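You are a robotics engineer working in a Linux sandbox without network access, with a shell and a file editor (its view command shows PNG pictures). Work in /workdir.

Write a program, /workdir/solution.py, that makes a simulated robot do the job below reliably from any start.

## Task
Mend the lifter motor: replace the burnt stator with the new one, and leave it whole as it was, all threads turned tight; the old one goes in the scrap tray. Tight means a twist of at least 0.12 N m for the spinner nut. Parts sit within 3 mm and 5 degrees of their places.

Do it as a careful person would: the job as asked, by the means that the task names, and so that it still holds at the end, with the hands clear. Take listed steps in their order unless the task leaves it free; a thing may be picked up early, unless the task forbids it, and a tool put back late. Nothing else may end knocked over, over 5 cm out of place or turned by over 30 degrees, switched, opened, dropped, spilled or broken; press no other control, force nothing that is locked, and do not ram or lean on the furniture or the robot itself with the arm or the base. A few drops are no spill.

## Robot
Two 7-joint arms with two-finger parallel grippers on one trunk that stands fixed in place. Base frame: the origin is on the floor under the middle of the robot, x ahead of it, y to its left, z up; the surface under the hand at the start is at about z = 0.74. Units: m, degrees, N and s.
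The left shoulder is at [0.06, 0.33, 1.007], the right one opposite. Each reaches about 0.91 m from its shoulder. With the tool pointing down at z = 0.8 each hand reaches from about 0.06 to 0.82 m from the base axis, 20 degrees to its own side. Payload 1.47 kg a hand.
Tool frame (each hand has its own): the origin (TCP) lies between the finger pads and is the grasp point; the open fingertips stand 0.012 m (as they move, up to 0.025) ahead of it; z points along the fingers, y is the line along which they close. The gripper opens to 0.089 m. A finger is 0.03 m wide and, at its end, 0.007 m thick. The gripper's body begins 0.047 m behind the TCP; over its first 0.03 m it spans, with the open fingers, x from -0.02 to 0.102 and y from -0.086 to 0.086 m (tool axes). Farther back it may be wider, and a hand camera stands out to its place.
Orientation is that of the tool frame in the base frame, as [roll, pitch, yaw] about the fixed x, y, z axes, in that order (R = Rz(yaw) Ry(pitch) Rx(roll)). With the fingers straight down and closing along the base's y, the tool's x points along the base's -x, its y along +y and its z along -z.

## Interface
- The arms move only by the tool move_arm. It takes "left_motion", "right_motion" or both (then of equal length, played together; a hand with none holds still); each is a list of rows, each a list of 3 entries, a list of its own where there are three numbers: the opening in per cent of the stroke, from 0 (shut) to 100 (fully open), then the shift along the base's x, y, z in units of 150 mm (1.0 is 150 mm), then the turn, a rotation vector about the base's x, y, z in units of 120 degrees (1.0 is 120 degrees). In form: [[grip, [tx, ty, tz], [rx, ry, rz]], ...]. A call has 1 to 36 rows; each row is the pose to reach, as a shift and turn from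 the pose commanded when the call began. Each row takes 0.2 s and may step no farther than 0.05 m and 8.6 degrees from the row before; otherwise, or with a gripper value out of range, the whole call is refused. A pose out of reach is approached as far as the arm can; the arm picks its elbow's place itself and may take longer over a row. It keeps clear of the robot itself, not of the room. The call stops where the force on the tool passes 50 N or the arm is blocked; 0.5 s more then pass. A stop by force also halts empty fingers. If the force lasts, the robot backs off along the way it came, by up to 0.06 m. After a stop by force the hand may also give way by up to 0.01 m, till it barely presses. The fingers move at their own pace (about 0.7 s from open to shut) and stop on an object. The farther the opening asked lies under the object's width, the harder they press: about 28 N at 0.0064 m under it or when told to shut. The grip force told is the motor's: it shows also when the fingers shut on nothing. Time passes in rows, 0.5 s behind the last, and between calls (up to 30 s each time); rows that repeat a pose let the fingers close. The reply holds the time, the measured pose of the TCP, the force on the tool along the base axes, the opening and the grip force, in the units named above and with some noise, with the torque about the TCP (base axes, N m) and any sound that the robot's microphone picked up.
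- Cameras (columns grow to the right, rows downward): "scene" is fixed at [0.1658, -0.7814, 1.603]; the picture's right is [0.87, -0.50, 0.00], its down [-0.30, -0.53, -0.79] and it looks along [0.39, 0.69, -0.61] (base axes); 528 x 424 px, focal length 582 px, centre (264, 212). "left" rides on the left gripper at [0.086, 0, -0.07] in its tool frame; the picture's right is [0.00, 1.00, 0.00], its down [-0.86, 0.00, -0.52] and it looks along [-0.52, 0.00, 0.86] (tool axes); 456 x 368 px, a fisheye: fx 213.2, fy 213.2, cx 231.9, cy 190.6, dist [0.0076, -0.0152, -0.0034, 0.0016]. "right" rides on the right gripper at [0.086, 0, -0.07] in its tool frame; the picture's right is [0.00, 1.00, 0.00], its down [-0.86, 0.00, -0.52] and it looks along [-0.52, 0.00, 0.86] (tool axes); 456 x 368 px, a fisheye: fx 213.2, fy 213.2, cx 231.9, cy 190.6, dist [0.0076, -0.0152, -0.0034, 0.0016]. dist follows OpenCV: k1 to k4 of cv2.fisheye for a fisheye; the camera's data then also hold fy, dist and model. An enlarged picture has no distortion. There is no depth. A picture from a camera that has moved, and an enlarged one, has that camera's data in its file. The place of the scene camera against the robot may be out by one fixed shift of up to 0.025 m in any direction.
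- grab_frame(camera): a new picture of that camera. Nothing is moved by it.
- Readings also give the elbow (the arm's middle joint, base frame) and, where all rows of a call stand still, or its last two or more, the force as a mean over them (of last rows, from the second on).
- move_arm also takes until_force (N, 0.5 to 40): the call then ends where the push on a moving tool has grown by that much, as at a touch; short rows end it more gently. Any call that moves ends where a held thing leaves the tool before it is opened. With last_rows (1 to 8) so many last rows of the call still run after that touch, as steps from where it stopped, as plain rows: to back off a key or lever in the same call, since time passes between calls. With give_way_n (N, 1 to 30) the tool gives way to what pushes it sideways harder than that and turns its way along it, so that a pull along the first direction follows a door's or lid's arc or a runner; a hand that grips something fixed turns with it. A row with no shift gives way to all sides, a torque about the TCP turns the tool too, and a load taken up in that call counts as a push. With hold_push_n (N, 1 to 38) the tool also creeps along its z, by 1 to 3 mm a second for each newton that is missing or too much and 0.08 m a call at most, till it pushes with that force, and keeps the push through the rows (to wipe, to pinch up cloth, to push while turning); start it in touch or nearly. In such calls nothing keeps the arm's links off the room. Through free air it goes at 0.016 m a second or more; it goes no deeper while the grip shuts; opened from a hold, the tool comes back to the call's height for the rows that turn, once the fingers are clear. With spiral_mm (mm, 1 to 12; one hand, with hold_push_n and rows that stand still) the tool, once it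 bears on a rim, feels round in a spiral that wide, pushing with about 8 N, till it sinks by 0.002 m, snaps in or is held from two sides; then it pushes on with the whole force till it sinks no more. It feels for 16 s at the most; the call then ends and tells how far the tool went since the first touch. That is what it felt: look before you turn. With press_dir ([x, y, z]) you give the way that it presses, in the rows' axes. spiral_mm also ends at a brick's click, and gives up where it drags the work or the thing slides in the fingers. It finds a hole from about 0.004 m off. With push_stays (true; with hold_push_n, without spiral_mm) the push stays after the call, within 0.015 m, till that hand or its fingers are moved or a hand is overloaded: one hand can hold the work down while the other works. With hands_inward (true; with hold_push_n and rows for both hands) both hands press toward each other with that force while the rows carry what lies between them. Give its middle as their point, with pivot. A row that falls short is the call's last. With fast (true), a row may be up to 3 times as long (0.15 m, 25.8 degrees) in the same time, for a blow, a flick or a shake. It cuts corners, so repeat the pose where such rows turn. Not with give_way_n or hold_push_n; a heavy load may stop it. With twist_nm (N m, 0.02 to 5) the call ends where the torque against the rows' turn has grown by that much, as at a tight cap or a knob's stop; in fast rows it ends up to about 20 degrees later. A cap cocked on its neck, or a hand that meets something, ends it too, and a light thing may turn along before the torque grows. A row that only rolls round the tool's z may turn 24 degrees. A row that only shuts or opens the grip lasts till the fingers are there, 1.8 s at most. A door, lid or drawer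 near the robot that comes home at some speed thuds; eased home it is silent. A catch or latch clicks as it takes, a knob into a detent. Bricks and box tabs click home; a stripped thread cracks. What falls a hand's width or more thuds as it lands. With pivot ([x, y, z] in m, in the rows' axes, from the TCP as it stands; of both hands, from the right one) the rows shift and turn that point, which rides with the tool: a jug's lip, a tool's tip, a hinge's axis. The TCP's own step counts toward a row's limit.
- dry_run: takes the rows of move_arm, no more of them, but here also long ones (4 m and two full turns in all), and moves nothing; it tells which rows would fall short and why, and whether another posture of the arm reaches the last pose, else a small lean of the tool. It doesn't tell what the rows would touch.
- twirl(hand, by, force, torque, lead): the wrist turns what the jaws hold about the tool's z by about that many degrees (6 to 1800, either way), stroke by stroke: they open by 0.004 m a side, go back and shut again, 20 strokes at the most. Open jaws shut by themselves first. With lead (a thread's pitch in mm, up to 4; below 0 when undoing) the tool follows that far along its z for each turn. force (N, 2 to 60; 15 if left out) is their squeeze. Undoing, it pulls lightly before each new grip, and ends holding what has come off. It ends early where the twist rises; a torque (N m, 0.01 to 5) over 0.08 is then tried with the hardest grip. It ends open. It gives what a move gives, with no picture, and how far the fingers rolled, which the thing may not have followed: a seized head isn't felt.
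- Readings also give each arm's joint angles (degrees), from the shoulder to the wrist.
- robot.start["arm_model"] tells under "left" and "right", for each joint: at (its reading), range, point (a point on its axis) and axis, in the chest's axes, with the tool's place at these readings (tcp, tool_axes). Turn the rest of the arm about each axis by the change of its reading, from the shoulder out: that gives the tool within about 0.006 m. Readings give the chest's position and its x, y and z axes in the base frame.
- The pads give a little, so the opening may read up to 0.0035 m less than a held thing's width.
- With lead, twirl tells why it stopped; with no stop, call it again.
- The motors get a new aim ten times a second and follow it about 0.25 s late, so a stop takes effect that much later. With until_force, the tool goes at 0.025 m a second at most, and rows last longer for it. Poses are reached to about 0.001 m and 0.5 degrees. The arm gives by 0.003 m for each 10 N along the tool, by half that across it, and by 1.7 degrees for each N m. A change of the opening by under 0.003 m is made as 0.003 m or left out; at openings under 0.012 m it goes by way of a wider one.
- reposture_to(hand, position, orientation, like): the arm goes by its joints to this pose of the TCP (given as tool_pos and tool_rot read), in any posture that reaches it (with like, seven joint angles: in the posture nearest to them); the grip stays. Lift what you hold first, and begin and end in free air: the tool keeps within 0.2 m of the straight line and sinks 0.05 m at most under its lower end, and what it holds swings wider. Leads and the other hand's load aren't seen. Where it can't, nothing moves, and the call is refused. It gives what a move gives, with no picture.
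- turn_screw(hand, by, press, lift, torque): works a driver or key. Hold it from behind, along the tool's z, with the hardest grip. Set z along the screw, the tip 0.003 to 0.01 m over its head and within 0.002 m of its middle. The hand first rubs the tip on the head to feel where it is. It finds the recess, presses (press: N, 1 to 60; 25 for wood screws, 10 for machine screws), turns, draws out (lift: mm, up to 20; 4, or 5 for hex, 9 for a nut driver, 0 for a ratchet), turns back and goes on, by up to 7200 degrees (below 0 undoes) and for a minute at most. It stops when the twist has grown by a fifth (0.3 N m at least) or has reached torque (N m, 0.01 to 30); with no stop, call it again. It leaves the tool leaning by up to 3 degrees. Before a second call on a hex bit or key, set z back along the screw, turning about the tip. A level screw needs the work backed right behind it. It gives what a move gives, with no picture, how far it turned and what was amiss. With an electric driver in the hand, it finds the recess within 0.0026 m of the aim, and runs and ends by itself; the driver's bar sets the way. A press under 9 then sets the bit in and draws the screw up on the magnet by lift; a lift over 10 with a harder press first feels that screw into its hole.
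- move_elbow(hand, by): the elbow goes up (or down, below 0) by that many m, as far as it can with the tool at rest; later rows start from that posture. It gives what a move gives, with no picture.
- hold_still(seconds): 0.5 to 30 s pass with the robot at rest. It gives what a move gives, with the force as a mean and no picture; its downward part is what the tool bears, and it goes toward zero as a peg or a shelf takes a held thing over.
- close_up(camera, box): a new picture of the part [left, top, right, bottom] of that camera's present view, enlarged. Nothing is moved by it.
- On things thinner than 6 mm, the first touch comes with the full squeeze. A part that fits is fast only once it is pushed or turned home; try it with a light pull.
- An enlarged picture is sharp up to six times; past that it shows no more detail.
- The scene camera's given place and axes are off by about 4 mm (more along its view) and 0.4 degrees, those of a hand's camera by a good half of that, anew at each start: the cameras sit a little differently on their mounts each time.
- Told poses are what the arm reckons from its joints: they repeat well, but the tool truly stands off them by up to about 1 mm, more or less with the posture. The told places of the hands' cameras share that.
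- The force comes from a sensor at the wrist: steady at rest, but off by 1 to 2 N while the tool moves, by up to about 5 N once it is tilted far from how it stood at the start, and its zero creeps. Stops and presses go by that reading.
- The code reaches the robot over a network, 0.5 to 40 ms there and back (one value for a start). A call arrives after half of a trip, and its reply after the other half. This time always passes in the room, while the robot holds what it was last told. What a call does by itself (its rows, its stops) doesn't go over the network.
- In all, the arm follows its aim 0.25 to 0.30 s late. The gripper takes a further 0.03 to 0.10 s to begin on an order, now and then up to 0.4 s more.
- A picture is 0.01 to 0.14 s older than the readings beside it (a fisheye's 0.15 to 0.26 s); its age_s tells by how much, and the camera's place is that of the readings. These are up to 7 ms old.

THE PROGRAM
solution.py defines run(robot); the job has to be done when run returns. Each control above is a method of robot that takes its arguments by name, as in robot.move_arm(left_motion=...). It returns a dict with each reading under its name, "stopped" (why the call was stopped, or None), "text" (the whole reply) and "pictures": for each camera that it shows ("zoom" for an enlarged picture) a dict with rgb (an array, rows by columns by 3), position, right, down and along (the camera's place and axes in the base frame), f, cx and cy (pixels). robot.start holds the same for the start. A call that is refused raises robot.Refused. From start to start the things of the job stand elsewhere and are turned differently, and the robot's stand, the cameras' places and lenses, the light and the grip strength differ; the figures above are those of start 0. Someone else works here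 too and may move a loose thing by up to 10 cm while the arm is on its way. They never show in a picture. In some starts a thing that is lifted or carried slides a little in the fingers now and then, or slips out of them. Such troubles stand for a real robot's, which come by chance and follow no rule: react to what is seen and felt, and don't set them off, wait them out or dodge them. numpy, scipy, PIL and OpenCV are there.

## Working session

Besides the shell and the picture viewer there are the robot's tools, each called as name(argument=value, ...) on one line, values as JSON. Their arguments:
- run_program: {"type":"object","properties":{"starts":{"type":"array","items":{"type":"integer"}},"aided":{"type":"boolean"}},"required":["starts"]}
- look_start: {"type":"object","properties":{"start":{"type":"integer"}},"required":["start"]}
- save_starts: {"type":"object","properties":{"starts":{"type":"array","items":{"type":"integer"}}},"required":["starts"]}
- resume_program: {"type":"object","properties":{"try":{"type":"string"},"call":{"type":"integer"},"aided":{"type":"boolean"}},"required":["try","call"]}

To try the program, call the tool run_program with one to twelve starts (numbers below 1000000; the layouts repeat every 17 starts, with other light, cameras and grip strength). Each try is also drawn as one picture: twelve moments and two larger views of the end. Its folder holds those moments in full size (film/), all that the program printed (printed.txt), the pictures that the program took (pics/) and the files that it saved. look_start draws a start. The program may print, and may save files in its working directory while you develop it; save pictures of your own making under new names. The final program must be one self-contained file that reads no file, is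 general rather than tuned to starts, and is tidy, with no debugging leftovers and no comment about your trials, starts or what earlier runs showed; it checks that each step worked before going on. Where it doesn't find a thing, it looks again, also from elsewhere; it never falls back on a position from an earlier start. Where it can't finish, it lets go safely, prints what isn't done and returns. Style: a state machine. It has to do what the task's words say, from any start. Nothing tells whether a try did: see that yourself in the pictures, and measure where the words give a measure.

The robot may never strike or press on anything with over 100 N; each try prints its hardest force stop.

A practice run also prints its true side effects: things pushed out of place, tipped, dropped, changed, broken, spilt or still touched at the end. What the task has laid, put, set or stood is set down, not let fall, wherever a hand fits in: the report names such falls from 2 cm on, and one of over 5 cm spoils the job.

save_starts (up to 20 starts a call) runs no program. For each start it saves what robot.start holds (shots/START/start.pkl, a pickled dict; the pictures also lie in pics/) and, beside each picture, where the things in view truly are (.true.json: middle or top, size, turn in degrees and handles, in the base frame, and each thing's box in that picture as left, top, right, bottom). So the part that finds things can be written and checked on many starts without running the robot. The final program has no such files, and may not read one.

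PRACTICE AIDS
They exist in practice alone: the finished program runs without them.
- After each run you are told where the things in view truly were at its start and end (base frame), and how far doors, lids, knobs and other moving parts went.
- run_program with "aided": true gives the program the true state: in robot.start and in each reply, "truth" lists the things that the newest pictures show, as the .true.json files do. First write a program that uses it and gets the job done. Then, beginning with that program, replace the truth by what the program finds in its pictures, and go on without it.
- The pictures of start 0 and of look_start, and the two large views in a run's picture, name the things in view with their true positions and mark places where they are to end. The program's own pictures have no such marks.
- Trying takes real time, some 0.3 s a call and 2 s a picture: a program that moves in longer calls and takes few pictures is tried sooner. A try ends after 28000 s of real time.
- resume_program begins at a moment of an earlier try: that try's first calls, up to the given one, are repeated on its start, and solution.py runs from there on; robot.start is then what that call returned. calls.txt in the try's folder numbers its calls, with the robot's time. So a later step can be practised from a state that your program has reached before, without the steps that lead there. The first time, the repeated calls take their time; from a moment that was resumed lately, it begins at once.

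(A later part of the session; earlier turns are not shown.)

View /workdir/m0.png

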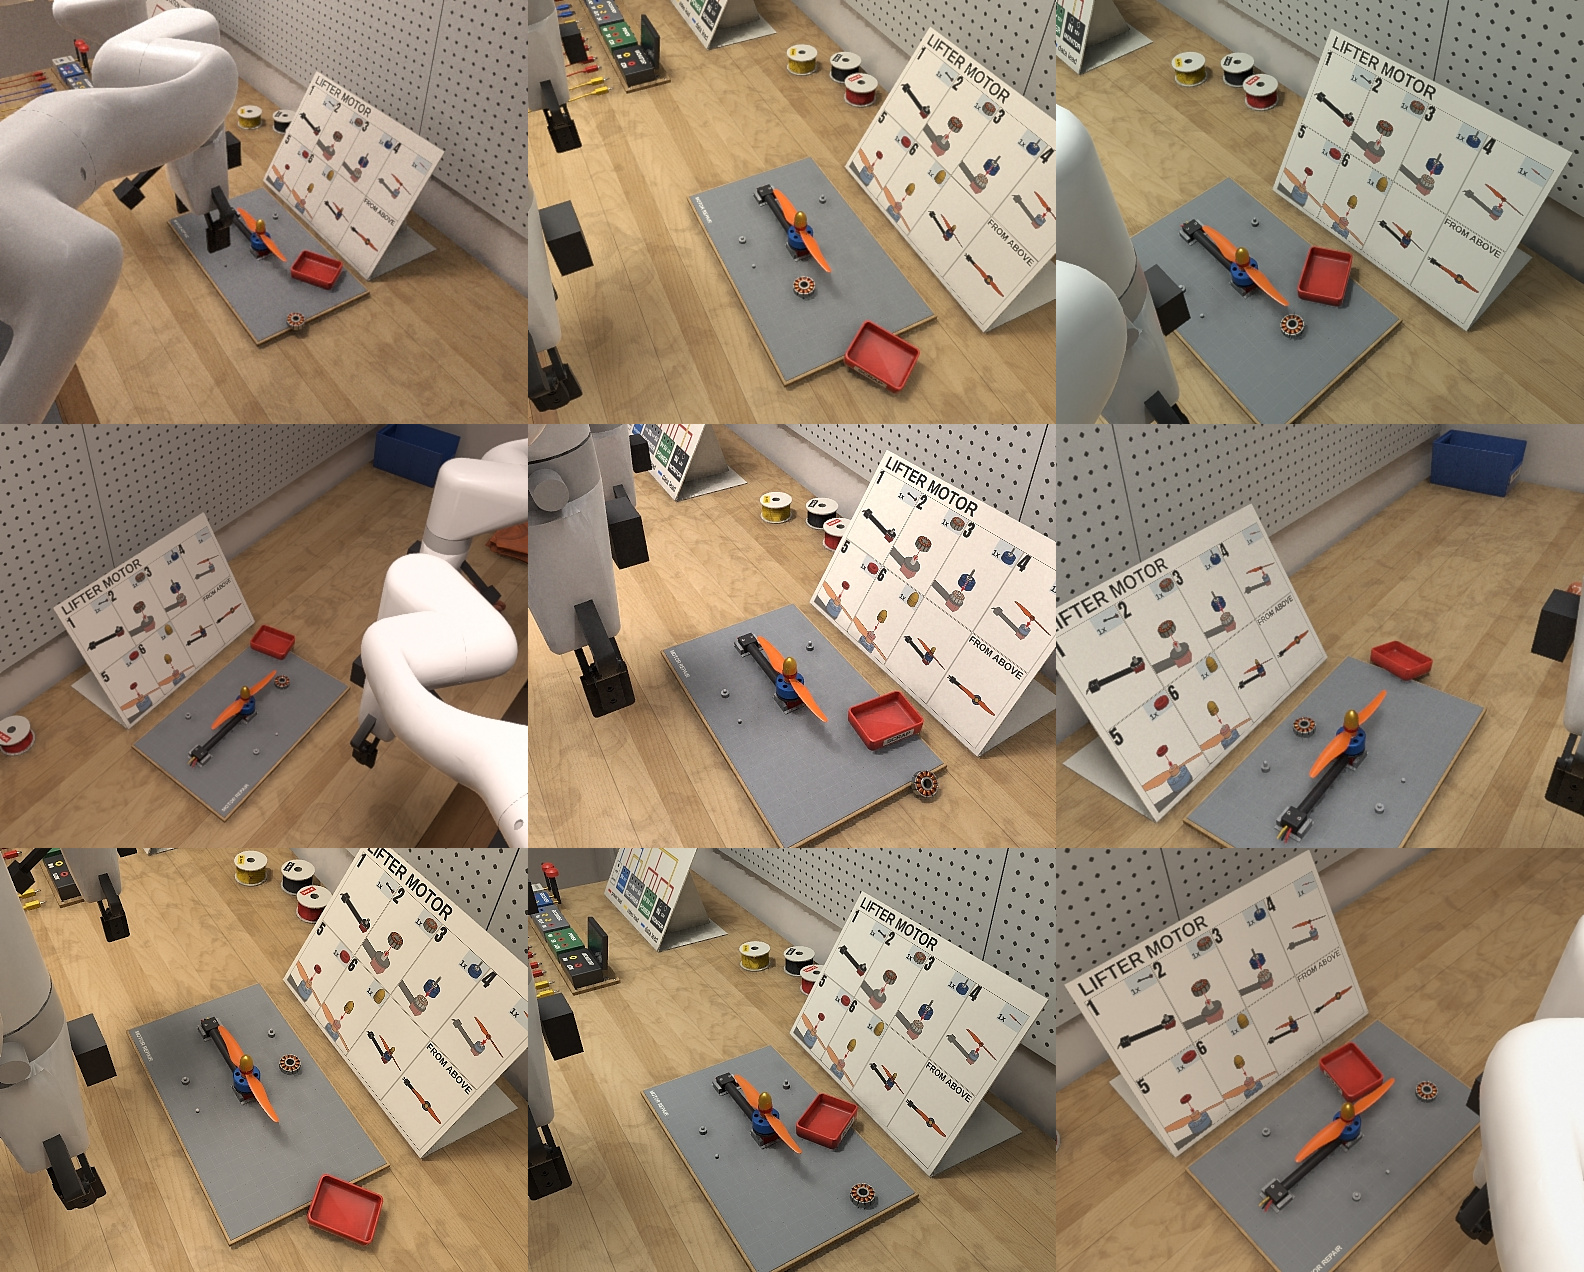

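```bash
cd /workdir; mkdir -p dev; cat > dev/base.py <<'EOF'
import numpy as np, cv2, pickle
from scipy.spatial.transform import Rotation as Rot

def pose_of(rep, hand):
    return np.array(rep[hand+'_tool_pos'], float), Rot.from_euler('xyz', rep[hand+'_tool_rot'], degrees=True)

def down(yaw=0.0, pitch=0.0):
    """fingers down; yaw 0 = camera toward the robot"""
    return Rot.from_euler('z', yaw, degrees=True)*Rot.from_euler('y', pitch, degrees=True)*Rot.from_euler('xyz',[180,0,180],degrees=True)

class R:
    def __init__(s, robot):
        s.r=robot; s.last=robot.start; s.grip={h:100.0 for h in('left','right')}
    def pose(s,h): return pose_of(s.last,h)
    def call(s,name,**kw):
        rep=getattr(s.r,name)(**kw)
        if 'left_tool_pos' in rep: s.last=rep
        return rep
    def go(s,h,p=None,rot=None,grip=None,step=0.045,astep=8.0,hold=0,**kw):
        p0,r0=s.pose(h)
        p=p0 if p is None else np.array(p,float)
        rot=r0 if rot is None else rot
        if grip is not None: s.grip[h]=grip
        d=p-p0; rv=(rot*r0.inv()).as_rotvec(degrees=True)
        n=max(1,int(np.ceil(max(np.linalg.norm(d)/step,np.linalg.norm(rv)/astep))))
        if n+hold>36:
            s.go(h,p0+d/2,Rot.from_rotvec(rv/2,degrees=True)*r0,None,step,astep,**kw)
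            return s.go(h,p,rot,None,step,astep,hold,**kw)
        rows=[[float(s.grip[h]),(d*min(1,(i+1)/n)/0.15).tolist(),(rv*min(1,(i+1)/n)/120).tolist()] for i in range(n+hold)]
        return s.call('move_arm',**{h+'_motion':rows},**kw)
    def brief(s,h,tag=''):
        l=s.last
        print(tag,'t',l['time'],l[h+'_tool_pos'],l[h+'_tool_rot'],'F',l[h+'_wrist_force'],'T',l[h+'_wrist_torque'],'gap',l[h+'_finger_gap'],'gf',l[h+'_grasp_force'],'stop',l['stopped'])

def project(pic,P):
    P=np.atleast_2d(np.array(P,float))-np.array(pic['position'])
    x,y,z=P@np.array(pic['right']),P@np.array(pic['down']),P@np.array(pic['along'])
    if pic.get('model')=='fisheye':
        r=np.hypot(x,y)+1e-12; th=np.arctan2(r,z); k=pic['dist']
        td=th*(1+k[0]*th**2+k[1]*th**4+k[2]*th**6+k[3]*th**8)
        return np.c_[pic['cx']+pic['f']*td*x/r,pic['cy']+pic['fy']*td*y/r]
    return np.c_[pic['cx']+pic['f']*x/z,pic['cy']+pic['f']*y/z]
EOF
cat > dev/e1.py <<'EOF'
def run(robot):
    r=R(robot)
    st=robot.start
    M=np.array([0.64,0.13,0.80])
    sc=st['pictures']['scene']
    for box in ([280,0,528,200],[280,100,528,320],[300,40,420,140],[380,60,500,160],[290,110,410,210],[370,170,500,280]):
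        rep=r.call('close_up',camera='scene',box=box)
    print(rep['text']); print({k:(v if k!='rgb' else v.shape) for k,v in rep['pictures']['zoom'].items()}, rep.keys())
    u,v=project(sc,M)[0]
    r.call('close_up',camera='scene',box=[int(u-45),int(v-40),int(u+45),int(v+32)])
    rep=r.go('left',[0.64,0.13,0.95],down(0))
    print(rep['text'],rep['pictures'].keys())
    p=r.call('grab_frame',camera='left')['pictures']['left']
    u,v=project(p,M)[0]
    rep=r.call('close_up',camera='left',box=[int(u-60),int(v-50),int(u+60),int(v+50)])
    print({k:(v if k!='rgb' else v.shape) for k,v in rep['pictures']['zoom'].items()})
    r.go('left',[0.60,0.13,0.85],down(0,-20))
    p=r.call('grab_frame',camera='left')['pictures']['left']
    u,v=project(p,M)[0]
    rep=r.call('close_up',camera='left',box=[int(u-60),int(v-50),int(u+60),int(v+50)])
    r.go('left',[0.56,0.13,0.80],down(0,0))
    p=r.call('grab_frame',camera='left')['pictures']['left']
    u,v=project(p,M)[0]
    rep=r.call('close_up',camera='left',box=[int(u-60),int(v-50),int(u+60),int(v+50)])
    r.brief('left')
EOF
cat dev/base.py dev/e1.py > solution.py
```

```text
(no output)
```

run_program(starts=[6])

```text
start 6: the program crashed; ended at 6 s after 16 calls; force stops 0; side effects: none; picture: runs/002_start6/film.png
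truly, at the start (base frame, m): new stator middle [0.723, 0.141, 0.761], turned 149.0 degrees; lifter propeller middle [0.64, 0.13, 0.808], turned -90.0 degrees; propeller washer middle [0.64, 0.13, 0.816], turned -90.0 degrees; motor bell middle [0.64, 0.13, 0.804], turned -90.0 degrees; spinner nut middle [0.64, 0.13, 0.832], turned -90.0 degrees; burnt stator middle [0.64, 0.13, 0.785], turned -90.0 degrees; scrap tray top [0.67, -0.109, 0.753], turned 133.0 degrees; motor boom middle [0.64, 0.195, 0.774], turned -90.0 degrees; motor repair board middle [0.64, 0.13, 0.755], turned -90.0 degrees; scrap tray middle [0.67, -0.111, 0.761], turned 133.0 degrees
truly, at the end (base frame, m): new stator middle [0.723, 0.141, 0.761], turned 149.0 degrees; lifter propeller middle [0.64, 0.13, 0.808], turned -90.0 degrees; propeller washer middle [0.64, 0.13, 0.816], turned -90.0 degrees; motor bell middle [0.64, 0.13, 0.804], turned -90.0 degrees; spinner nut middle [0.64, 0.13, 0.832], turned -90.0 degrees; burnt stator middle [0.64, 0.13, 0.785], turned -90.0 degrees; scrap tray top [0.67, -0.109, 0.753], turned 133.0 degrees; motor repair board middle [0.64, 0.13, 0.755], turned -90.0 degrees; motor boom middle [0.64, 0.195, 0.774], turned -90.0 degrees; scrap tray middle [0.67, -0.111, 0.761], turned 133.0 degrees; motor repair leaflet middle [0.912, 0.122, 0.873], turned -89.0 degrees
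3.85 times; it has an f, cx and cy of its own
{'position': array([ 0.4311, -0.3452,  1.5239]), 'right': array([ 0.8879, -0.46  ,  0.    ]), 'down': array([-0.3645, -0.7035, -0.6101]), 'along': array([ 0.2806,  0.5417, -0.7923]), 'f': 2232.4, 'cx': -395.1, 'cy': 161.9, 'age_s': 0.095, 'rgb': (424, 528, 3)} dict_keys(['stopped', 'text', '3.85 times; it has an f, cx and cy of its own', 'pictures'])
time: 2.7
left_tool_pos: [0.6397, 0.1308, 0.9514]
left_tool_rot: [180.0, 0.1, 179.9]
left_wrist_force: [0.5, -0.1, -0.2]
left_wrist_torque: [0.02, 0.07, 0.0]
left_finger_gap: 0.0888
left_grasp_force: 0.0
left_joint angles: [61.4, 48.2, -68.1, 77.7, 44.3, 82.5, 175.2]
left_elbow: [0.214, 0.1499, 1.188]
right_tool_pos: [0.3868, -0.0581, 1.0911]
right_tool_rot: [-180.0, 0.0, -179.9]
right_wrist_force: [0.0, -0.1, -0.1]
right_wrist_torque: [0.02, -0.01, 0.0]
right_finger_gap: 0.0888
right_grasp_force: 0.1
right_joint angles: [36.0, -10.2, 3.4, 107.5, 0.6, 82.7, -140.9]
right_elbow: [0.0579, -0.328, 1.3049]
left joints allow a turn about the tool's z of: [360.0, 0.0]
chest position: [0.0001, -0.0001, 1.0071]
chest axes: [[1.0, 0.0, 0.0], [0.0, 1.0, 0.0], [0.0, 0.0, 1.0]] dict_keys([])
{'position': array([0.554 , 0.1306, 1.0221]), 'right': array([ 2.4e-03,  1.0e+00, -3.0e-04]), 'down': array([ 0.8563, -0.0018,  0.5166]), 'along': array([ 0.5166, -0.0015, -0.8563]), 'f': 743.0, 'cx': 231.5, 'cy': 372.3, 'age_s': 0.168, 'rgb': (456, 456, 3)}
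Traceback (most recent call last):
  File "solution.py", line 66, in run
    rep=r.call('close_up',camera='left',box=[int(u-60),int(v-50),int(u+60),int(v+50)])
  File "solution.py", line 16, in call
    rep=getattr(s.r,name)(**kw)
Refused: 372 is not a number from 0 to 368
```

```bash
cd /workdir; ls -R runs/002_start6 | head -80; cat runs/002_start6/calls.txt; cat runs/002_start6/printed.txt | head -20
```

```text
runs/002_start6:
calls.txt
film
film.png
pics
printed.txt
solution.py

runs/002_start6/film:
00_0s.png
01_0s.png
02_0s.png
03_6s.png
04_6s.png
05_6s.png
06_6s.png
07_6s.png
08_6s.png
09_6s.png
10_6s.png
11_6s.png

runs/002_start6/pics:
000_left.json
000_left.png
000_right.json
000_right.png
000_scene.json
000_scene.png
001_zoom.json
001_zoom.png
002_zoom.json
002_zoom.png
003_zoom.json
003_zoom.png
004_zoom.json
004_zoom.png
005_zoom.json
005_zoom.png
006_zoom.json
006_zoom.png
007_zoom.json
007_zoom.png
009_left.json
009_left.png
010_zoom.json
010_zoom.png
012_left.json
012_left.png
013_zoom.json
013_zoom.png
016_left.json
016_left.png
1 0.0 s close_up
2 0.0 s close_up
3 0.1 s close_up
4 0.1 s close_up
5 0.1 s close_up
6 0.1 s close_up
7 0.1 s close_up
8 2.7 s move_arm
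9 2.7 s grab_frame
10 2.7 s close_up
11 4.6 s move_arm
12 4.7 s grab_frame
13 4.7 s close_up
14 5.8 s move_arm
15 5.8 s grab_frame
3.85 times; it has an f, cx and cy of its own
{'position': array([ 0.4311, -0.3452,  1.5239]), 'right': array([ 0.8879, -0.46  ,  0.    ]), 'down': array([-0.3645, -0.7035, -0.6101]), 'along': array([ 0.2806,  0.5417, -0.7923]), 'f': 2232.4, 'cx': -395.1, 'cy': 161.9, 'age_s': 0.095, 'rgb': (424, 528, 3)} dict_keys(['stopped', 'text', '3.85 times; it has an f, cx and cy of its own', 'pictures'])
time: 2.7
left_tool_pos: [0.6397, 0.1308, 0.9514]
left_tool_rot: [180.0, 0.1, 179.9]
left_wrist_force: [0.5, -0.1, -0.2]
left_wrist_torque: [0.02, 0.07, 0.0]
left_finger_gap: 0.0888
left_grasp_force: 0.0
left_joint angles: [61.4, 48.2, -68.1, 77.7, 44.3, 82.5, 175.2]
left_elbow: [0.214, 0.1499, 1.188]
right_tool_pos: [0.3868, -0.0581, 1.0911]
right_tool_rot: [-180.0, 0.0, -179.9]
right_wrist_force: [0.0, -0.1, -0.1]
right_wrist_torque: [0.02, -0.01, 0.0]
right_finger_gap: 0.0888
right_grasp_force: 0.1
right_joint angles: [36.0, -10.2, 3.4, 107.5, 0.6, 82.7, -140.9]
right_elbow: [0.0579, -0.328, 1.3049]
left joints allow a turn about the tool's z of: [360.0, 0.0]
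```

View /workdir/runs/002_start6/film.png

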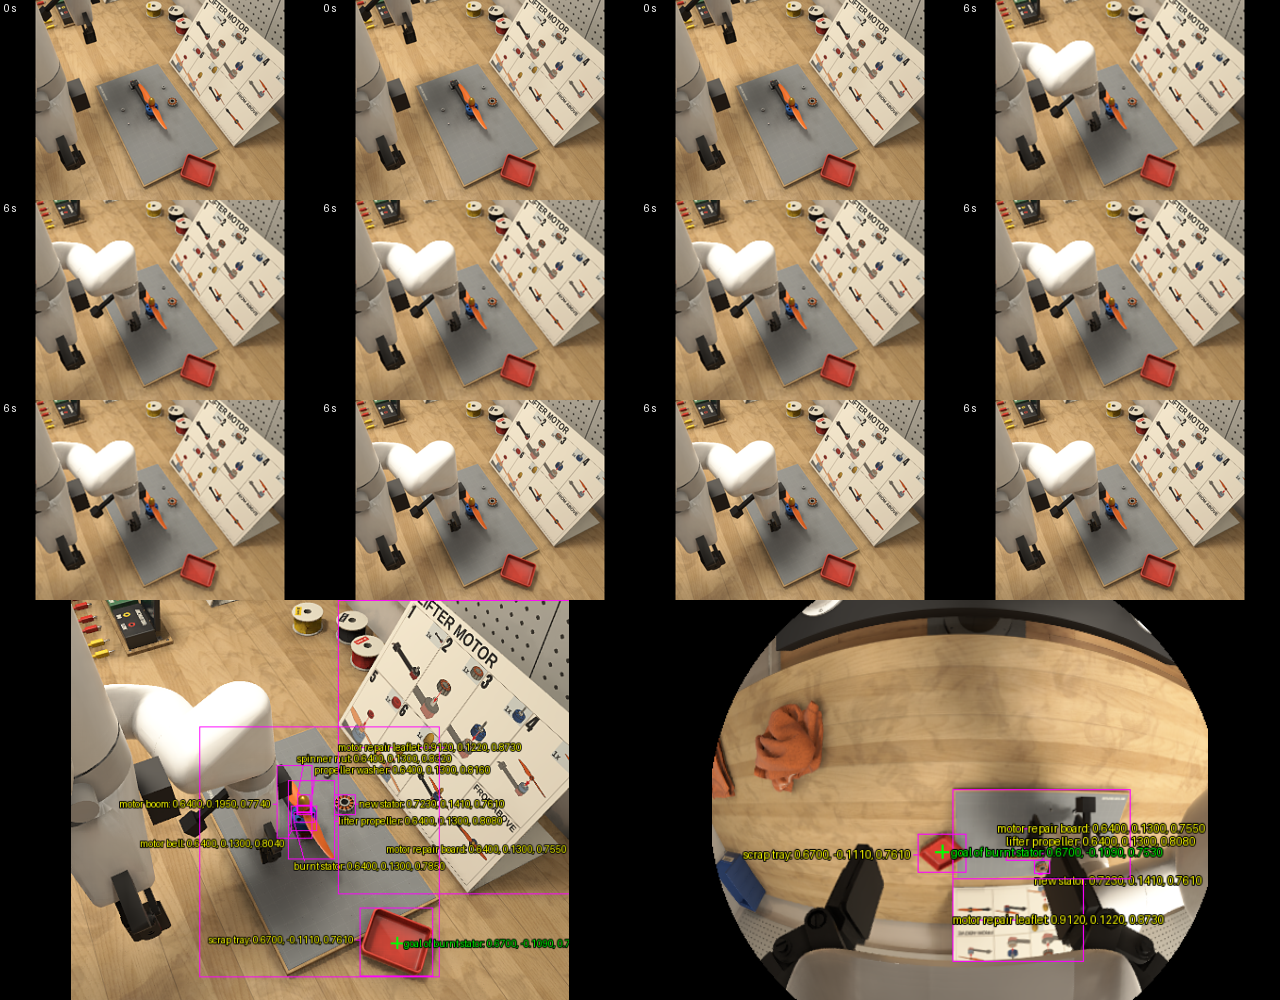

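```bash
cd /workdir; cat > dev/mont.py <<'EOF'
import sys,cv2,numpy as np
def mont(files,out,cols=3,cell=(528,456),label=True):
    ims=[]
    for f in files:
        im=cv2.imread(f) if isinstance(f,str) else f
        s=min(cell[0]/im.shape[1],cell[1]/im.shape[0])
        if abs(s-1)>1e-3: im=cv2.resize(im,None,fx=s,fy=s,interpolation=cv2.INTER_CUBIC if s>1 else cv2.INTER_AREA)
        c=np.zeros((cell[1],cell[0],3),np.uint8); im=im[:cell[1],:cell[0]]; c[:im.shape[0],:im.shape[1]]=im
        if label and isinstance(f,str): cv2.putText(c,f.replace('runs/','').replace('pics/','')[-34:],(3,12),0,0.42,(0,255,255),1)
        ims.append(c)
    while len(ims)%cols: ims.append(np.zeros_like(ims[0]))
    cv2.imwrite(out,np.vstack([np.hstack(ims[i:i+cols]) for i in range(0,len(ims),cols)]))
if __name__=='__main__':
    cols=int(sys.argv[1]); w=int(sys.argv[2]); h=int(sys.argv[3])
    mont(sys.argv[4:],'/workdir/m.png',cols,(w,h))
EOF
P=runs/002_start6/pics; python3 dev/mont.py 3 528 456 $P/00[1-7]_zoom.png $P/010_zoom.png $P/013_zoom.png $P/009_left.png $P/012_left.png $P/016_left.png
```

```text
(no output)
```

View /workdir/m.png

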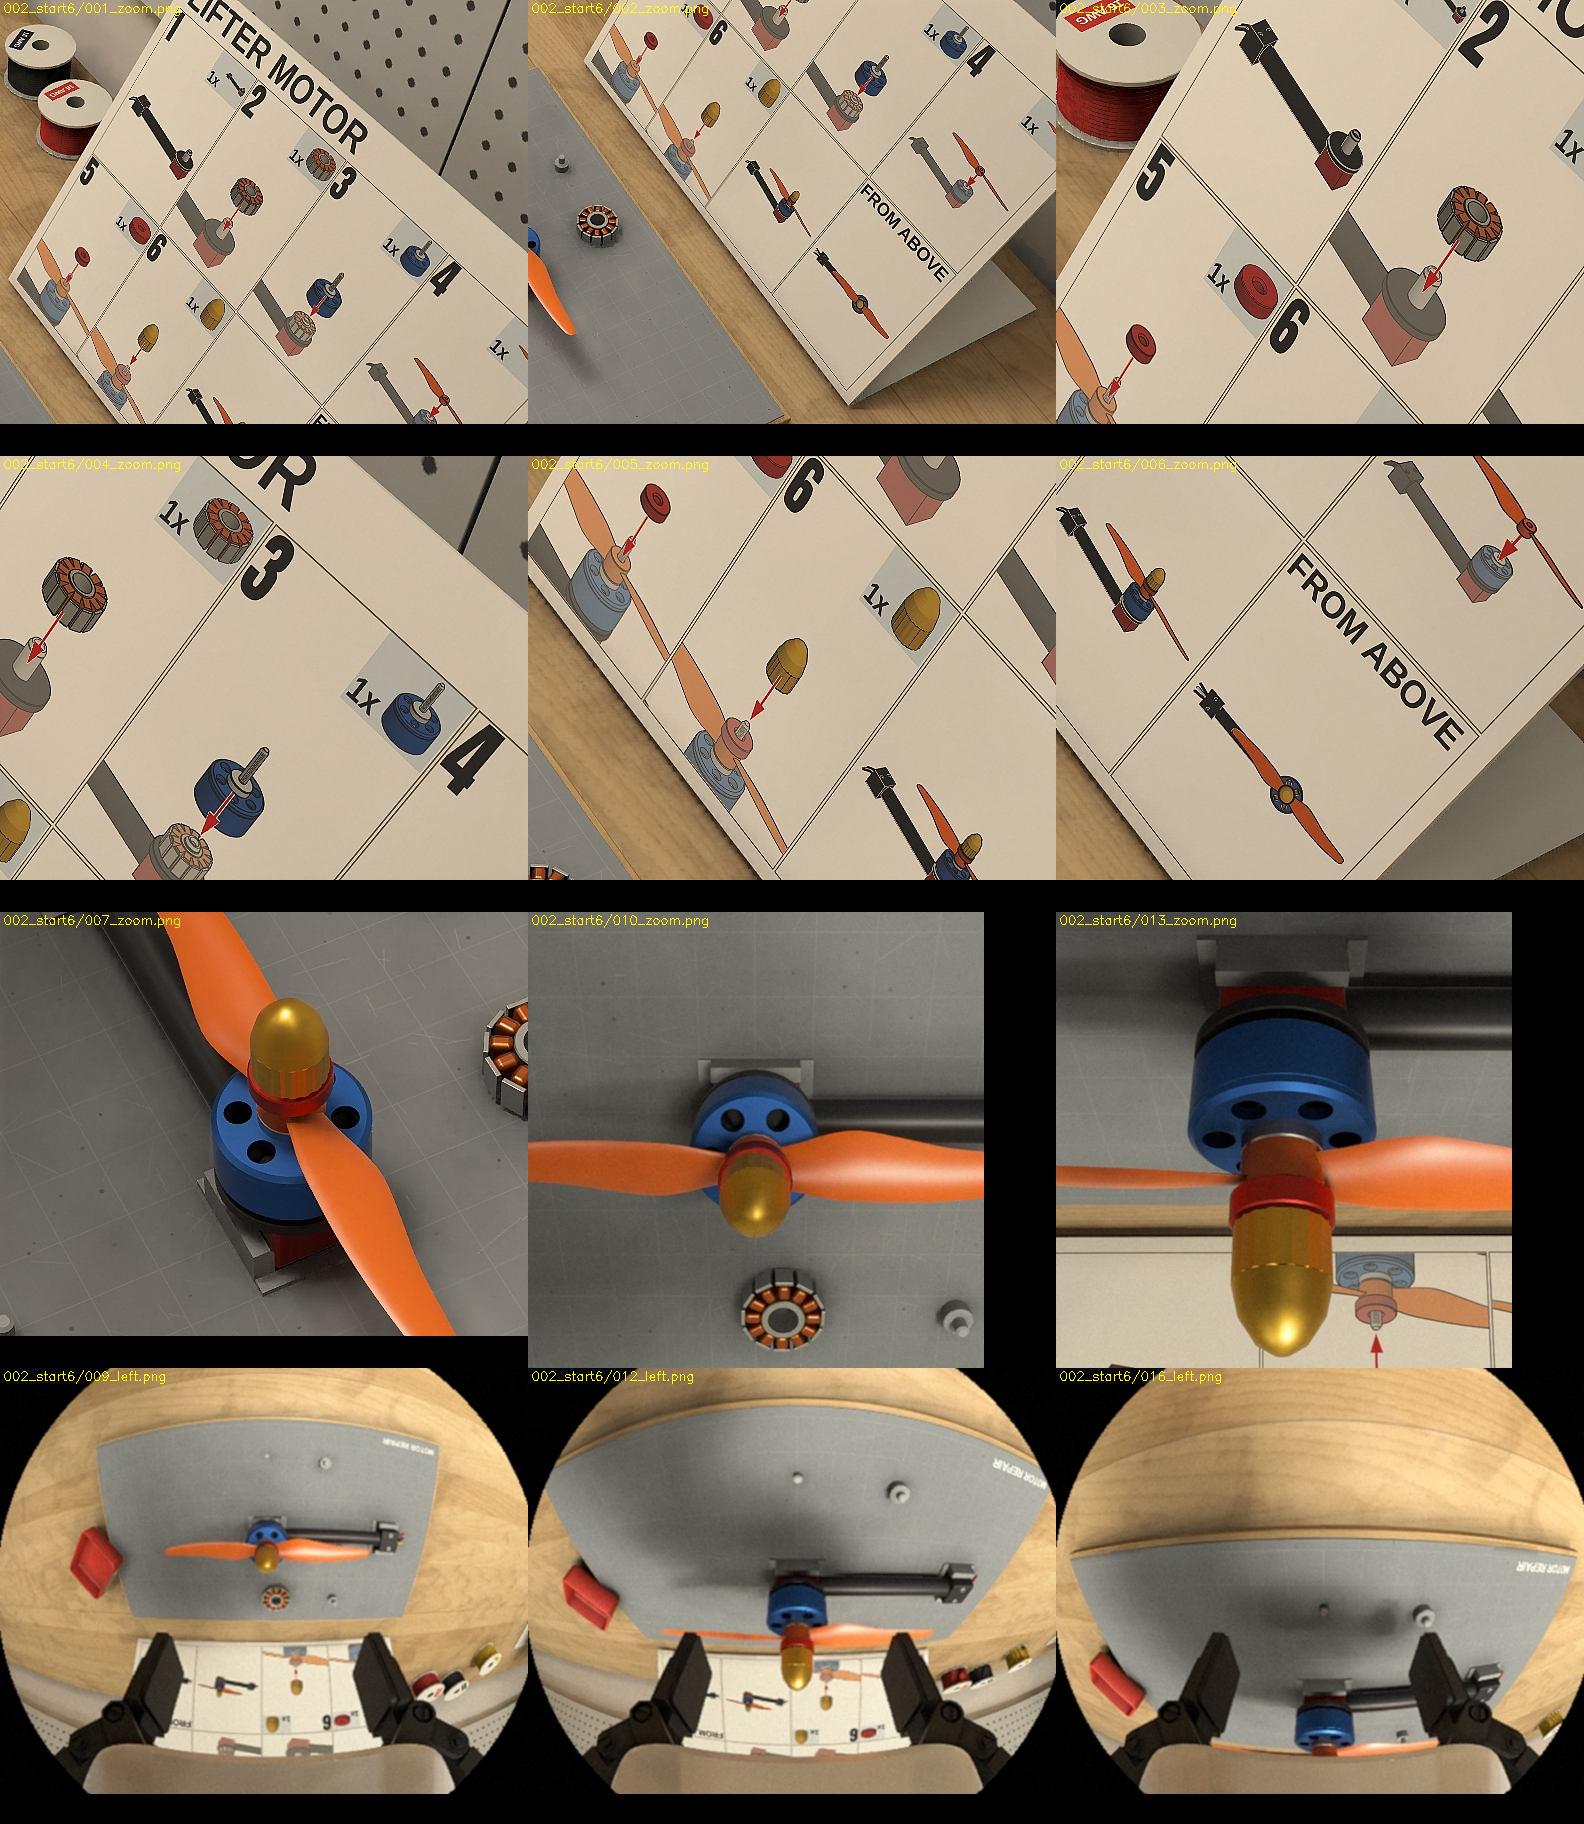

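```bash
cd /workdir; python3 -c "
import json,pickle,numpy as np
for s in range(17):
    d=pickle.load(open(f'shots/{s}/start.pkl','rb'))
    t={}
    for c in ['scene','left','right']:
        for o in json.load(open(f'shots/{s}/pics/000_{c}.true.json'))['things']: t[o['name']]=o
    M=np.array(t['spinner nut']['centre'][:2]);S=np.array(t['new stator']['centre'][:2]);T=np.array(t['scrap tray']['top'][:2])
    f=lambda p:[round(float(np.linalg.norm(p-[.06,y])),3) for y in(.33,-.33)]
    print(s,d['left_joint angles'],d['right_joint angles'],'M',f(M),'S',(S-M).round(3),f(S),'T',(T-M).round(3),f(T), d['pictures']['left']['f'],d['pictures']['left']['cx'],d['pictures']['left']['rgb'].shape)
"
python3 dev/mont.py 4 456 368 shots/{1,4,5,9,13,15}/pics/000_{left,right}.png
```

```text
0 [93.6, -26.3, -68.6, 117.8, -25.5, 74.0, -145.3] [80.2, -31.2, -44.9, 114.9, -21.5, 88.4, -139.7] M [0.653, 0.683] S [-0.044 -0.205] [0.736, 0.558] T [ 0.064 -0.116] [0.767, 0.689] 213.2 231.9 (368, 456, 3)
1 [-68.7, -39.0, 55.3, 120.1, 31.4, 85.4, 156.9] [43.3, -13.4, -5.0, 108.4, -1.2, 85.0, -141.4] M [0.696, 0.85] S [-0.032 -0.077] [0.687, 0.779] T [ 0.011 -0.234] [0.791, 0.744] 213.2 231.9 (368, 456, 3)
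2 [69.7, -31.4, -50.6, 120.6, -24.1, 81.3, -152.5] [46.7, -9.1, -17.4, 111.3, -2.8, 77.4, -149.9] M [0.678, 0.752] S [-0.001 -0.108] [0.724, 0.698] T [ 0.094 -0.08 ] [0.796, 0.796] 213.2 231.9 (368, 456, 3)Traceback (most recent call last):
  File "<string>", line 8, in <module>
    M=np.array(t['spinner nut']['centre'][:2]);S=np.array(t['new stator']['centre'][:2]);T=np.array(t['scrap tray']['top'][:2])
                                                                                                    ~~~~~~~~~~~~~~~^^^^^^^
KeyError: 'top'
```

View /workdir/m.png

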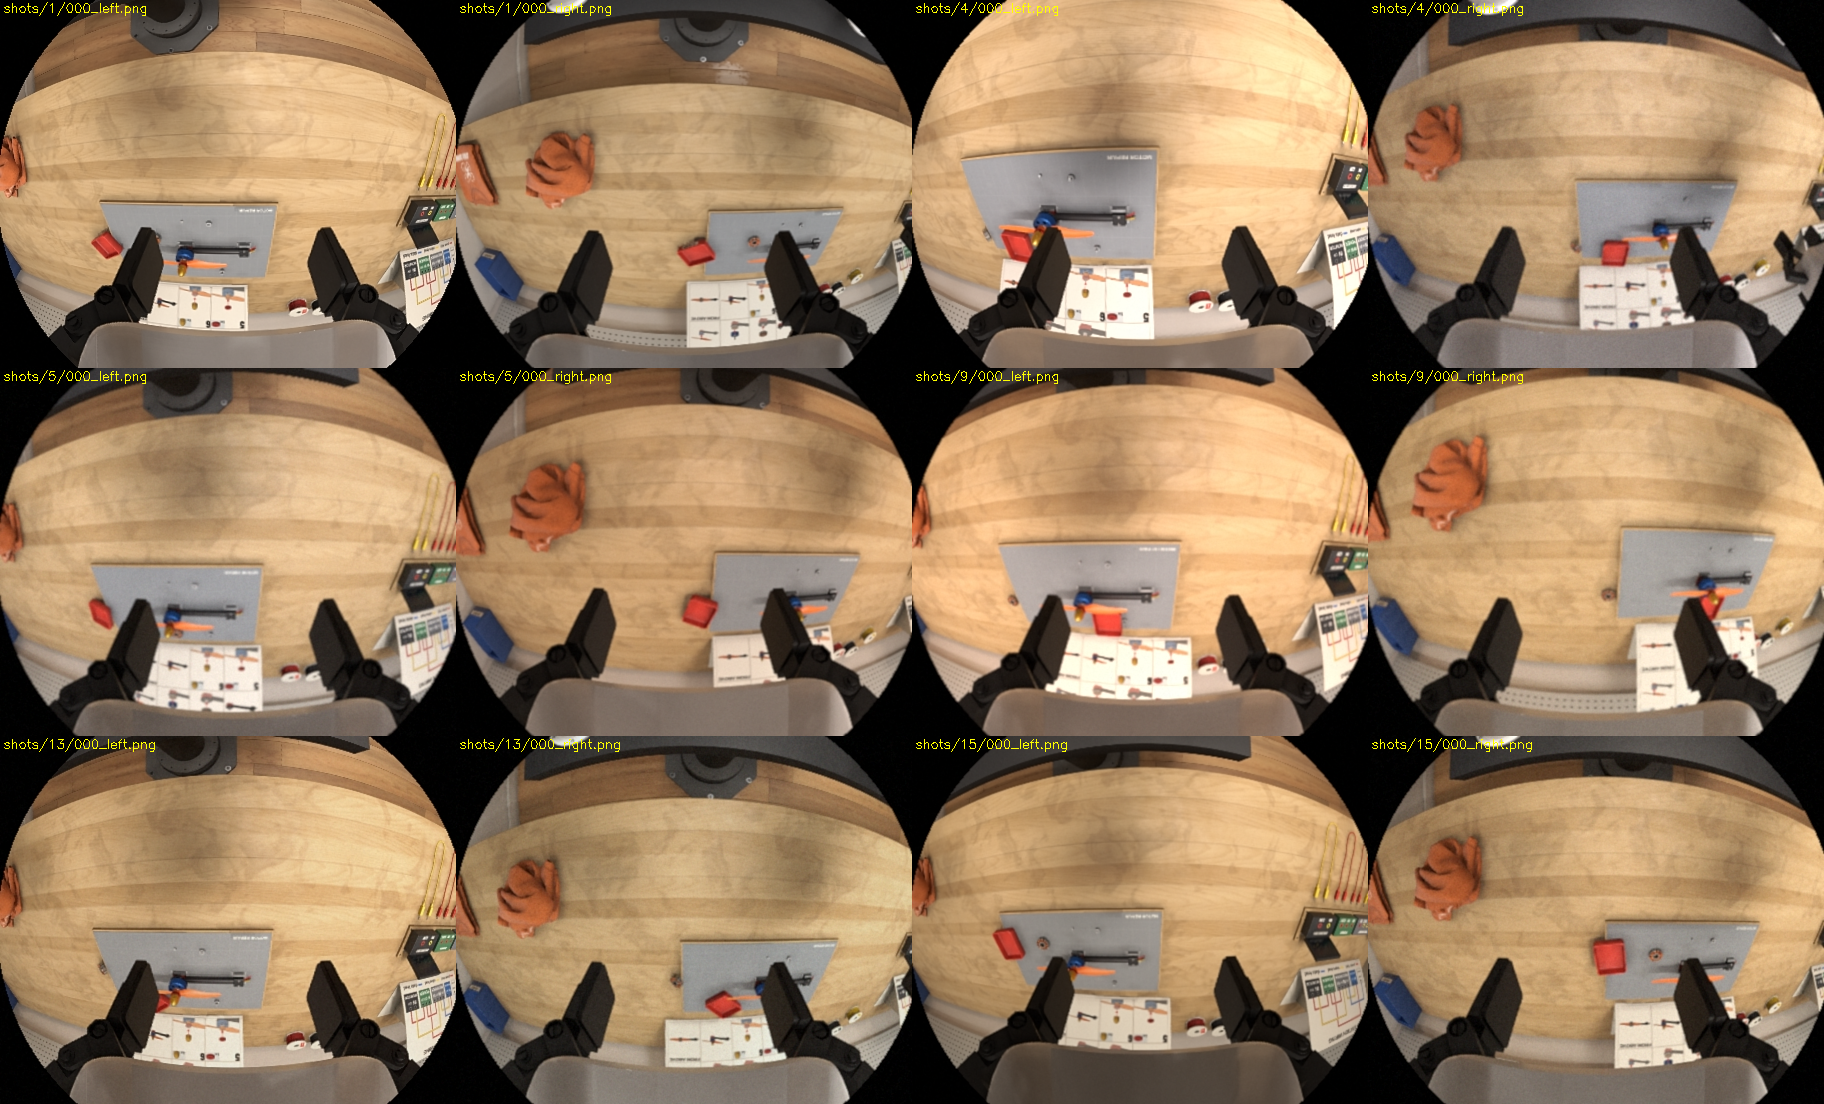

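save_starts(starts=[17,21,30,1004])

```text
shots/17: start.pkl, pics/000_scene.true.json, pics/000_right.true.json, pics/000_left.true.json
shots/21: start.pkl, pics/000_scene.true.json, pics/000_right.true.json, pics/000_left.true.json
shots/30: start.pkl, pics/000_scene.true.json, pics/000_right.true.json, pics/000_left.true.json
shots/1004: start.pkl, pics/000_scene.true.json, pics/000_right.true.json, pics/000_left.true.json
```

```bash
cd /workdir; python3 -c "
import json,pickle,numpy as np
for s in list(range(18))+[21,30,1004]:
    d=pickle.load(open(f'shots/{s}/start.pkl','rb'))
    t={}
    for c in ['scene','left','right']:
        for o in json.load(open(f'shots/{s}/pics/000_{c}.true.json'))['things']: t.setdefault(o['name'],o)
    M=np.array(t['spinner nut']['centre'][:2]);S=np.array(t['new stator']['centre'][:2]);T=np.array(t['scrap tray'].get('top',t['scrap tray'].get('centre'))[:2])
    f=lambda p:[round(float(np.linalg.norm(p-[.06,y])),3) for y in(.33,-.33)]
    print(s,d['left_joint angles'],d['right_joint angles'][-1],'M',M,f(M),'S',(S-M).round(3),f(S),'T',(T-M).round(3),f(T), d['pictures']['left']['f'],d['pictures']['left']['cx'])
    for c in ['left','right']:
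        for o in json.load(open(f'shots/{s}/pics/000_{c}.true.json'))['things']:
            if (o['name']=='scrap tray' and 'centre' in o) or 'leaflet' in o['name']: print('     ',o)
"
```

```text
0 [93.6, -26.3, -68.6, 117.8, -25.5, 74.0, -145.3] -139.7 M [0.64 0.03] [0.653, 0.683] S [-0.044 -0.205] [0.736, 0.558] T [ 0.064 -0.116] [0.767, 0.689] 213.2 231.9
1 [-68.7, -39.0, 55.3, 120.1, 31.4, 85.4, 156.9] -141.4 M [0.74 0.18] [0.696, 0.85] S [-0.032 -0.077] [0.687, 0.779] T [ 0.011 -0.234] [0.791, 0.744] 213.2 231.9
2 [69.7, -31.4, -50.6, 120.6, -24.1, 81.3, -152.5] -149.9 M [0.69 0.08] [0.678, 0.752] S [-0.001 -0.108] [0.724, 0.698] T [ 0.094 -0.08 ] [0.796, 0.796] 213.2 231.9
3 [53.4, -31.5, -18.3, 121.2, -9.5, 89.0, -142.2] -142.2 M [0.69 0.08] [0.678, 0.752] S [-0.008 -0.115] [0.721, 0.688] T [ 0.083 -0.194] [0.84, 0.745] 213.2 231.9
      {'name': 'scrap tray', 'centre': [0.773, -0.114, 0.766], 'size': [0.09, 0.07, 0.024], 'yaw': 12.0, 'tilt': 0, 'foot_top_z': [0.754, 0.778]}
      {'name': 'scrap tray', 'centre': [0.773, -0.114, 0.766], 'size': [0.09, 0.07, 0.024], 'yaw': 12.0, 'tilt': 0, 'foot_top_z': [0.754, 0.778], 'box': [225, 243, 259, 274]}
4 [33.9, -7.9, -17.8, 119.2, -2.6, 68.2, -162.7] -139.3 M [0.64 0.03] [0.653, 0.683] S [ 0.08  -0.219] [0.84, 0.675] T [ 0.095 -0.111] [0.79, 0.719] 213.2 231.9
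5 [36.8, -24.3, -16.0, 124.7, -6.6, 78.8, -156.6] -139.2 M [0.69 0.08] [0.678, 0.752] S [ 0.086 -0.009] [0.761, 0.821] T [ 0.037 -0.235] [0.825, 0.69] 213.2 231.9
      {'name': 'scrap tray', 'centre': [0.727, -0.156, 0.761], 'size': [0.09, 0.07, 0.024], 'yaw': -16.0, 'tilt': 11, 'foot_top_z': [0.74, 0.782], 'box': [88, 230, 115, 263]}
      {'name': 'scrap tray', 'centre': [0.727, -0.156, 0.761], 'size': [0.09, 0.07, 0.024], 'yaw': -16.0, 'tilt': 11, 'foot_top_z': [0.74, 0.782], 'box': [225, 226, 263, 261]}
6 [86.6, 26.4, -99.4, 111.5, 27.0, 74.9, 158.5] -140.9 M [0.64 0.13] [0.614, 0.74] S [0.083 0.011] [0.689, 0.813] T [ 0.03  -0.239] [0.752, 0.649] 213.2 231.9
      {'name': 'scrap tray', 'centre': [0.67, -0.111, 0.761], 'size': [0.09, 0.07, 0.024], 'yaw': 133.0, 'tilt': 9, 'foot_top_z': [0.74, 0.782], 'box': [38, 184, 65, 225]}
      {'name': 'scrap tray', 'centre': [0.67, -0.111, 0.761], 'size': [0.09, 0.07, 0.024], 'yaw': 133.0, 'tilt': 9, 'foot_top_z': [0.74, 0.782], 'box': [189, 215, 232, 250]}
7 [84.0, -36.0, -48.9, 122.1, -26.7, 84.0, -136.0] -141.5 M [0.69 0.08] [0.678, 0.752] S [ 0.055 -0.175] [0.806, 0.724] T [ 0.094 -0.03 ] [0.776, 0.818] 213.2 231.9
8 [82.5, -46.0, -44.6, 121.8, -30.6, 93.9, -134.2] -141.2 M [0.64 0.18] [0.599, 0.772] S [-0.035 -0.146] [0.62, 0.655] T [ 0.073 -0.084] [0.694, 0.78] 213.2 231.9
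9 [37.5, -22.5, -15.8, 124.0, -6.2, 77.7, -156.0] -139.7 M [0.64 0.08] [0.632, 0.71] S [ 0.049 -0.232] [0.792, 0.654] T [0.088 0.044] [0.699, 0.808] 213.2 231.9
      {'name': 'scrap tray', 'centre': [0.728, 0.124, 0.766], 'size': [0.09, 0.07, 0.024], 'yaw': 179.0, 'tilt': 0, 'foot_top_z': [0.754, 0.778], 'box': [180, 239, 211, 269]}
      {'name': 'scrap tray', 'centre': [0.728, 0.124, 0.766], 'size': [0.09, 0.07, 0.024], 'yaw': 179.0, 'tilt': 0, 'foot_top_z': [0.754, 0.778], 'box': [330, 226, 357, 253]}
10 [83.0, -38.9, -48.1, 123.3, -28.0, 85.5, -135.5] -150.4 M [0.69 0.08] [0.678, 0.752] S [-0.026 -0.131] [0.714, 0.665] T [0.091 0.035] [0.752, 0.847] 213.2 231.9
11 [67.2, -26.7, -50.4, 123.2, -21.0, 75.6, -154.5] -142.6 M [0.64 0.18] [0.599, 0.772] S [ 0.075 -0.017] [0.676, 0.82] T [ 0.037 -0.217] [0.718, 0.683] 213.2 231.9
      {'name': 'scrap tray', 'centre': [0.677, -0.04, 0.763], 'size': [0.09, 0.07, 0.024], 'yaw': 179.0, 'tilt': 19, 'foot_top_z': [0.74, 0.786], 'box': [83, 210, 116, 251]}
      {'name': 'scrap tray', 'centre': [0.677, -0.04, 0.763], 'size': [0.09, 0.07, 0.024], 'yaw': 179.0, 'tilt': 19, 'foot_top_z': [0.74, 0.786], 'box': [210, 208, 246, 252]}
12 [62.3, -35.0, -24.4, 121.8, -13.6, 90.6, -138.2] -149.8 M [0.64 0.13] [0.614, 0.74] S [ 0.097 -0.045] [0.72, 0.794] T [ 0.004 -0.228] [0.724, 0.628] 213.2 231.9
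      {'name': 'scrap tray', 'centre': [0.644, -0.1, 0.761], 'size': [0.09, 0.07, 0.024], 'yaw': -176.0, 'tilt': 15, 'foot_top_z': [0.74, 0.783], 'box': [115, 214, 140, 244]}
      {'name': 'scrap tray', 'centre': [0.644, -0.1, 0.761], 'size': [0.09, 0.07, 0.024], 'yaw': -176.0, 'tilt': 15, 'foot_top_z': [0.74, 0.783], 'box': [214, 195, 250, 236]}
13 [38.2, -20.6, -15.7, 123.7, -5.6, 76.3, -155.2] -141.2 M [0.69 0.08] [0.678, 0.752] S [-0.008 -0.221] [0.78, 0.65] T [ 0.079 -0.093] [0.788, 0.777] 213.2 231.9
14 [78.6, -47.0, -56.1, 126.5, -37.5, 85.6, -143.4] -138.4 M [0.69 0.18] [0.648, 0.811] S [0.087 0.025] [0.728, 0.895] T [ 0.013 -0.167] [0.717, 0.729] 213.2 231.9
      {'name': 'scrap tray', 'centre': [0.703, 0.013, 0.766], 'size': [0.09, 0.07, 0.024], 'yaw': 84.0, 'tilt': 0, 'foot_top_z': [0.754, 0.778], 'box': [90, 230, 128, 260]}
      {'name': 'scrap tray', 'centre': [0.703, 0.013, 0.766], 'size': [0.09, 0.07, 0.024], 'yaw': 84.0, 'tilt': 0, 'foot_top_z': [0.754, 0.778], 'box': [231, 237, 270, 264]}
15 [35.0, -27.5, -15.8, 122.2, -7.3, 84.5, -158.4] -139.3 M [0.64 0.08] [0.632, 0.71] S [-0.044 -0.088] [0.634, 0.625] T [-0.042 -0.197] [0.699, 0.579] 213.2 231.9
      {'name': 'scrap tray', 'centre': [0.598, -0.117, 0.766], 'size': [0.09, 0.07, 0.024], 'yaw': 8.0, 'tilt': 0, 'foot_top_z': [0.754, 0.778], 'box': [80, 192, 114, 226]}
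      {'name': 'scrap tray', 'centre': [0.598, -0.117, 0.766], 'size': [0.09, 0.07, 0.024], 'yaw': 8.0, 'tilt': 0, 'foot_top_z': [0.754, 0.778], 'box': [225, 202, 259, 240]}
16 [58.2, -37.6, -31.6, 120.9, -18.7, 92.2, -148.6] -149.7 M [0.64 0.13] [0.614, 0.74] S [ 0.001 -0.125] [0.666, 0.671] T [ 0.094 -0.195] [0.781, 0.724] 213.2 231.9
      {'name': 'scrap tray', 'centre': [0.734, -0.065, 0.766], 'size': [0.09, 0.07, 0.024], 'yaw': -19.0, 'tilt': 0, 'foot_top_z': [0.754, 0.778], 'box': [111, 230, 134, 258]}
      {'name': 'scrap tray', 'centre': [0.734, -0.065, 0.766], 'size': [0.09, 0.07, 0.024], 'yaw': -19.0, 'tilt': 0, 'foot_top_z': [0.754, 0.778], 'box': [227, 230, 267, 267]}
17 [38.3, -19.3, -15.7, 126.6, -5.4, 72.1, -154.8] -139.5 M [0.64 0.03] [0.653, 0.683] S [-0.044 -0.205] [0.736, 0.558] T [ 0.064 -0.116] [0.767, 0.689] 213.2 231.9
21 [38.8, -16.4, -14.0, 114.9, -4.0, 81.1, -154.0] -139.5 M [0.64 0.03] [0.653, 0.683] S [ 0.08  -0.219] [0.84, 0.675] T [ 0.095 -0.111] [0.79, 0.719] 213.2 231.9
30 [35.2, -27.0, -15.7, 121.7, -7.1, 84.4, -158.1] -141.7 M [0.69 0.08] [0.678, 0.752] S [-0.008 -0.221] [0.78, 0.65] T [ 0.079 -0.093] [0.788, 0.777] 213.2 231.9
1004 [83.2, -26.8, -67.1, 115.7, -25.3, 76.8, -155.5] -141.3 M [0.74 0.18] [0.696, 0.85] S [-0.032 -0.077] [0.687, 0.779] T [ 0.011 -0.234] [0.791, 0.744] 213.2 231.9
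```

```bash
cd /workdir; cat >> dev/base.py <<'EOF'

def tip(gap):
    y=0.035465-(0.0889-gap)/2
    return 0.012+np.sqrt(0.055**2-y*y)-0.04204
def pct(gap): return float(np.clip(gap/0.0889*100,0,100))
def zoom(r,cam,P,half=45):
    if cam=='scene':
        pic=r.scene
    else:
        pic=r.call('grab_frame',camera=cam)['pictures'][cam]
    H,W=pic['rgb'].shape[:2]
    u,v=project(pic,P)[0]
    u=int(np.clip(u,half,W-half)); v=int(np.clip(v,half,H-half))
    return r.call('close_up',camera=cam,box=[u-half,v-half,u+half,v+half])['pictures']['zoom']
def truth(rep):
    t=rep.get('truth')
    if t is None: return
    for o in (t['things'] if isinstance(t,dict) else t):
        if any(k in o['name'] for k in('stator','nut','washer','bell','propeller','boom')): print('    ',o['name'],o.get('centre'),o.get('yaw'),o.get('tilt'))
def goto(r,h,p,rot=None,**kw):
    r.go(h,p,rot,**kw)
    for i in range(2):
        q,qr=r.pose(h)
        if np.linalg.norm(q-np.array(p))>0.0003: r.go(h,p,rot,hold=1)
EOF
cat > dev/e2.py <<'EOF'
def run(robot):
    r=R(robot); r.scene=robot.start['pictures']['scene']
    M=np.array([0.64,0.13,0.0]); h='left'; Z=np.array([0,0,1.])
    print(robot.start.get('truth'))
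    for yaw in (0,-90,-180):
        goto(r,h,M+0.90*Z,down(yaw)); r.brief(h,'view'); print(r.last['left_joint angles'],r.last['left_elbow'])
        zoom(r,h,M+0.82*Z)
    goto(r,h,M+0.90*Z,down(-90),grip=pct(0.034))
    goto(r,h,M+0.846*Z,down(-90)); r.brief(h,'at nut')
    zoom(r,h,M+0.82*Z)
    r.go(h,grip=pct(0.017)); r.brief(h,'gripped')
    zoom(r,h,M+0.82*Z); zoom(r,'scene',M+0.82*Z)
    rep=r.call('twirl',hand=h,by=-180,force=30,lead=-1.0); print(rep['text'])
    truth(r.call('grab_frame',camera='scene'))
    zoom(r,h,M+0.82*Z); zoom(r,'scene',M+0.82*Z)
EOF
cat dev/base.py dev/e2.py > solution.py
```

```text
(no output)
```

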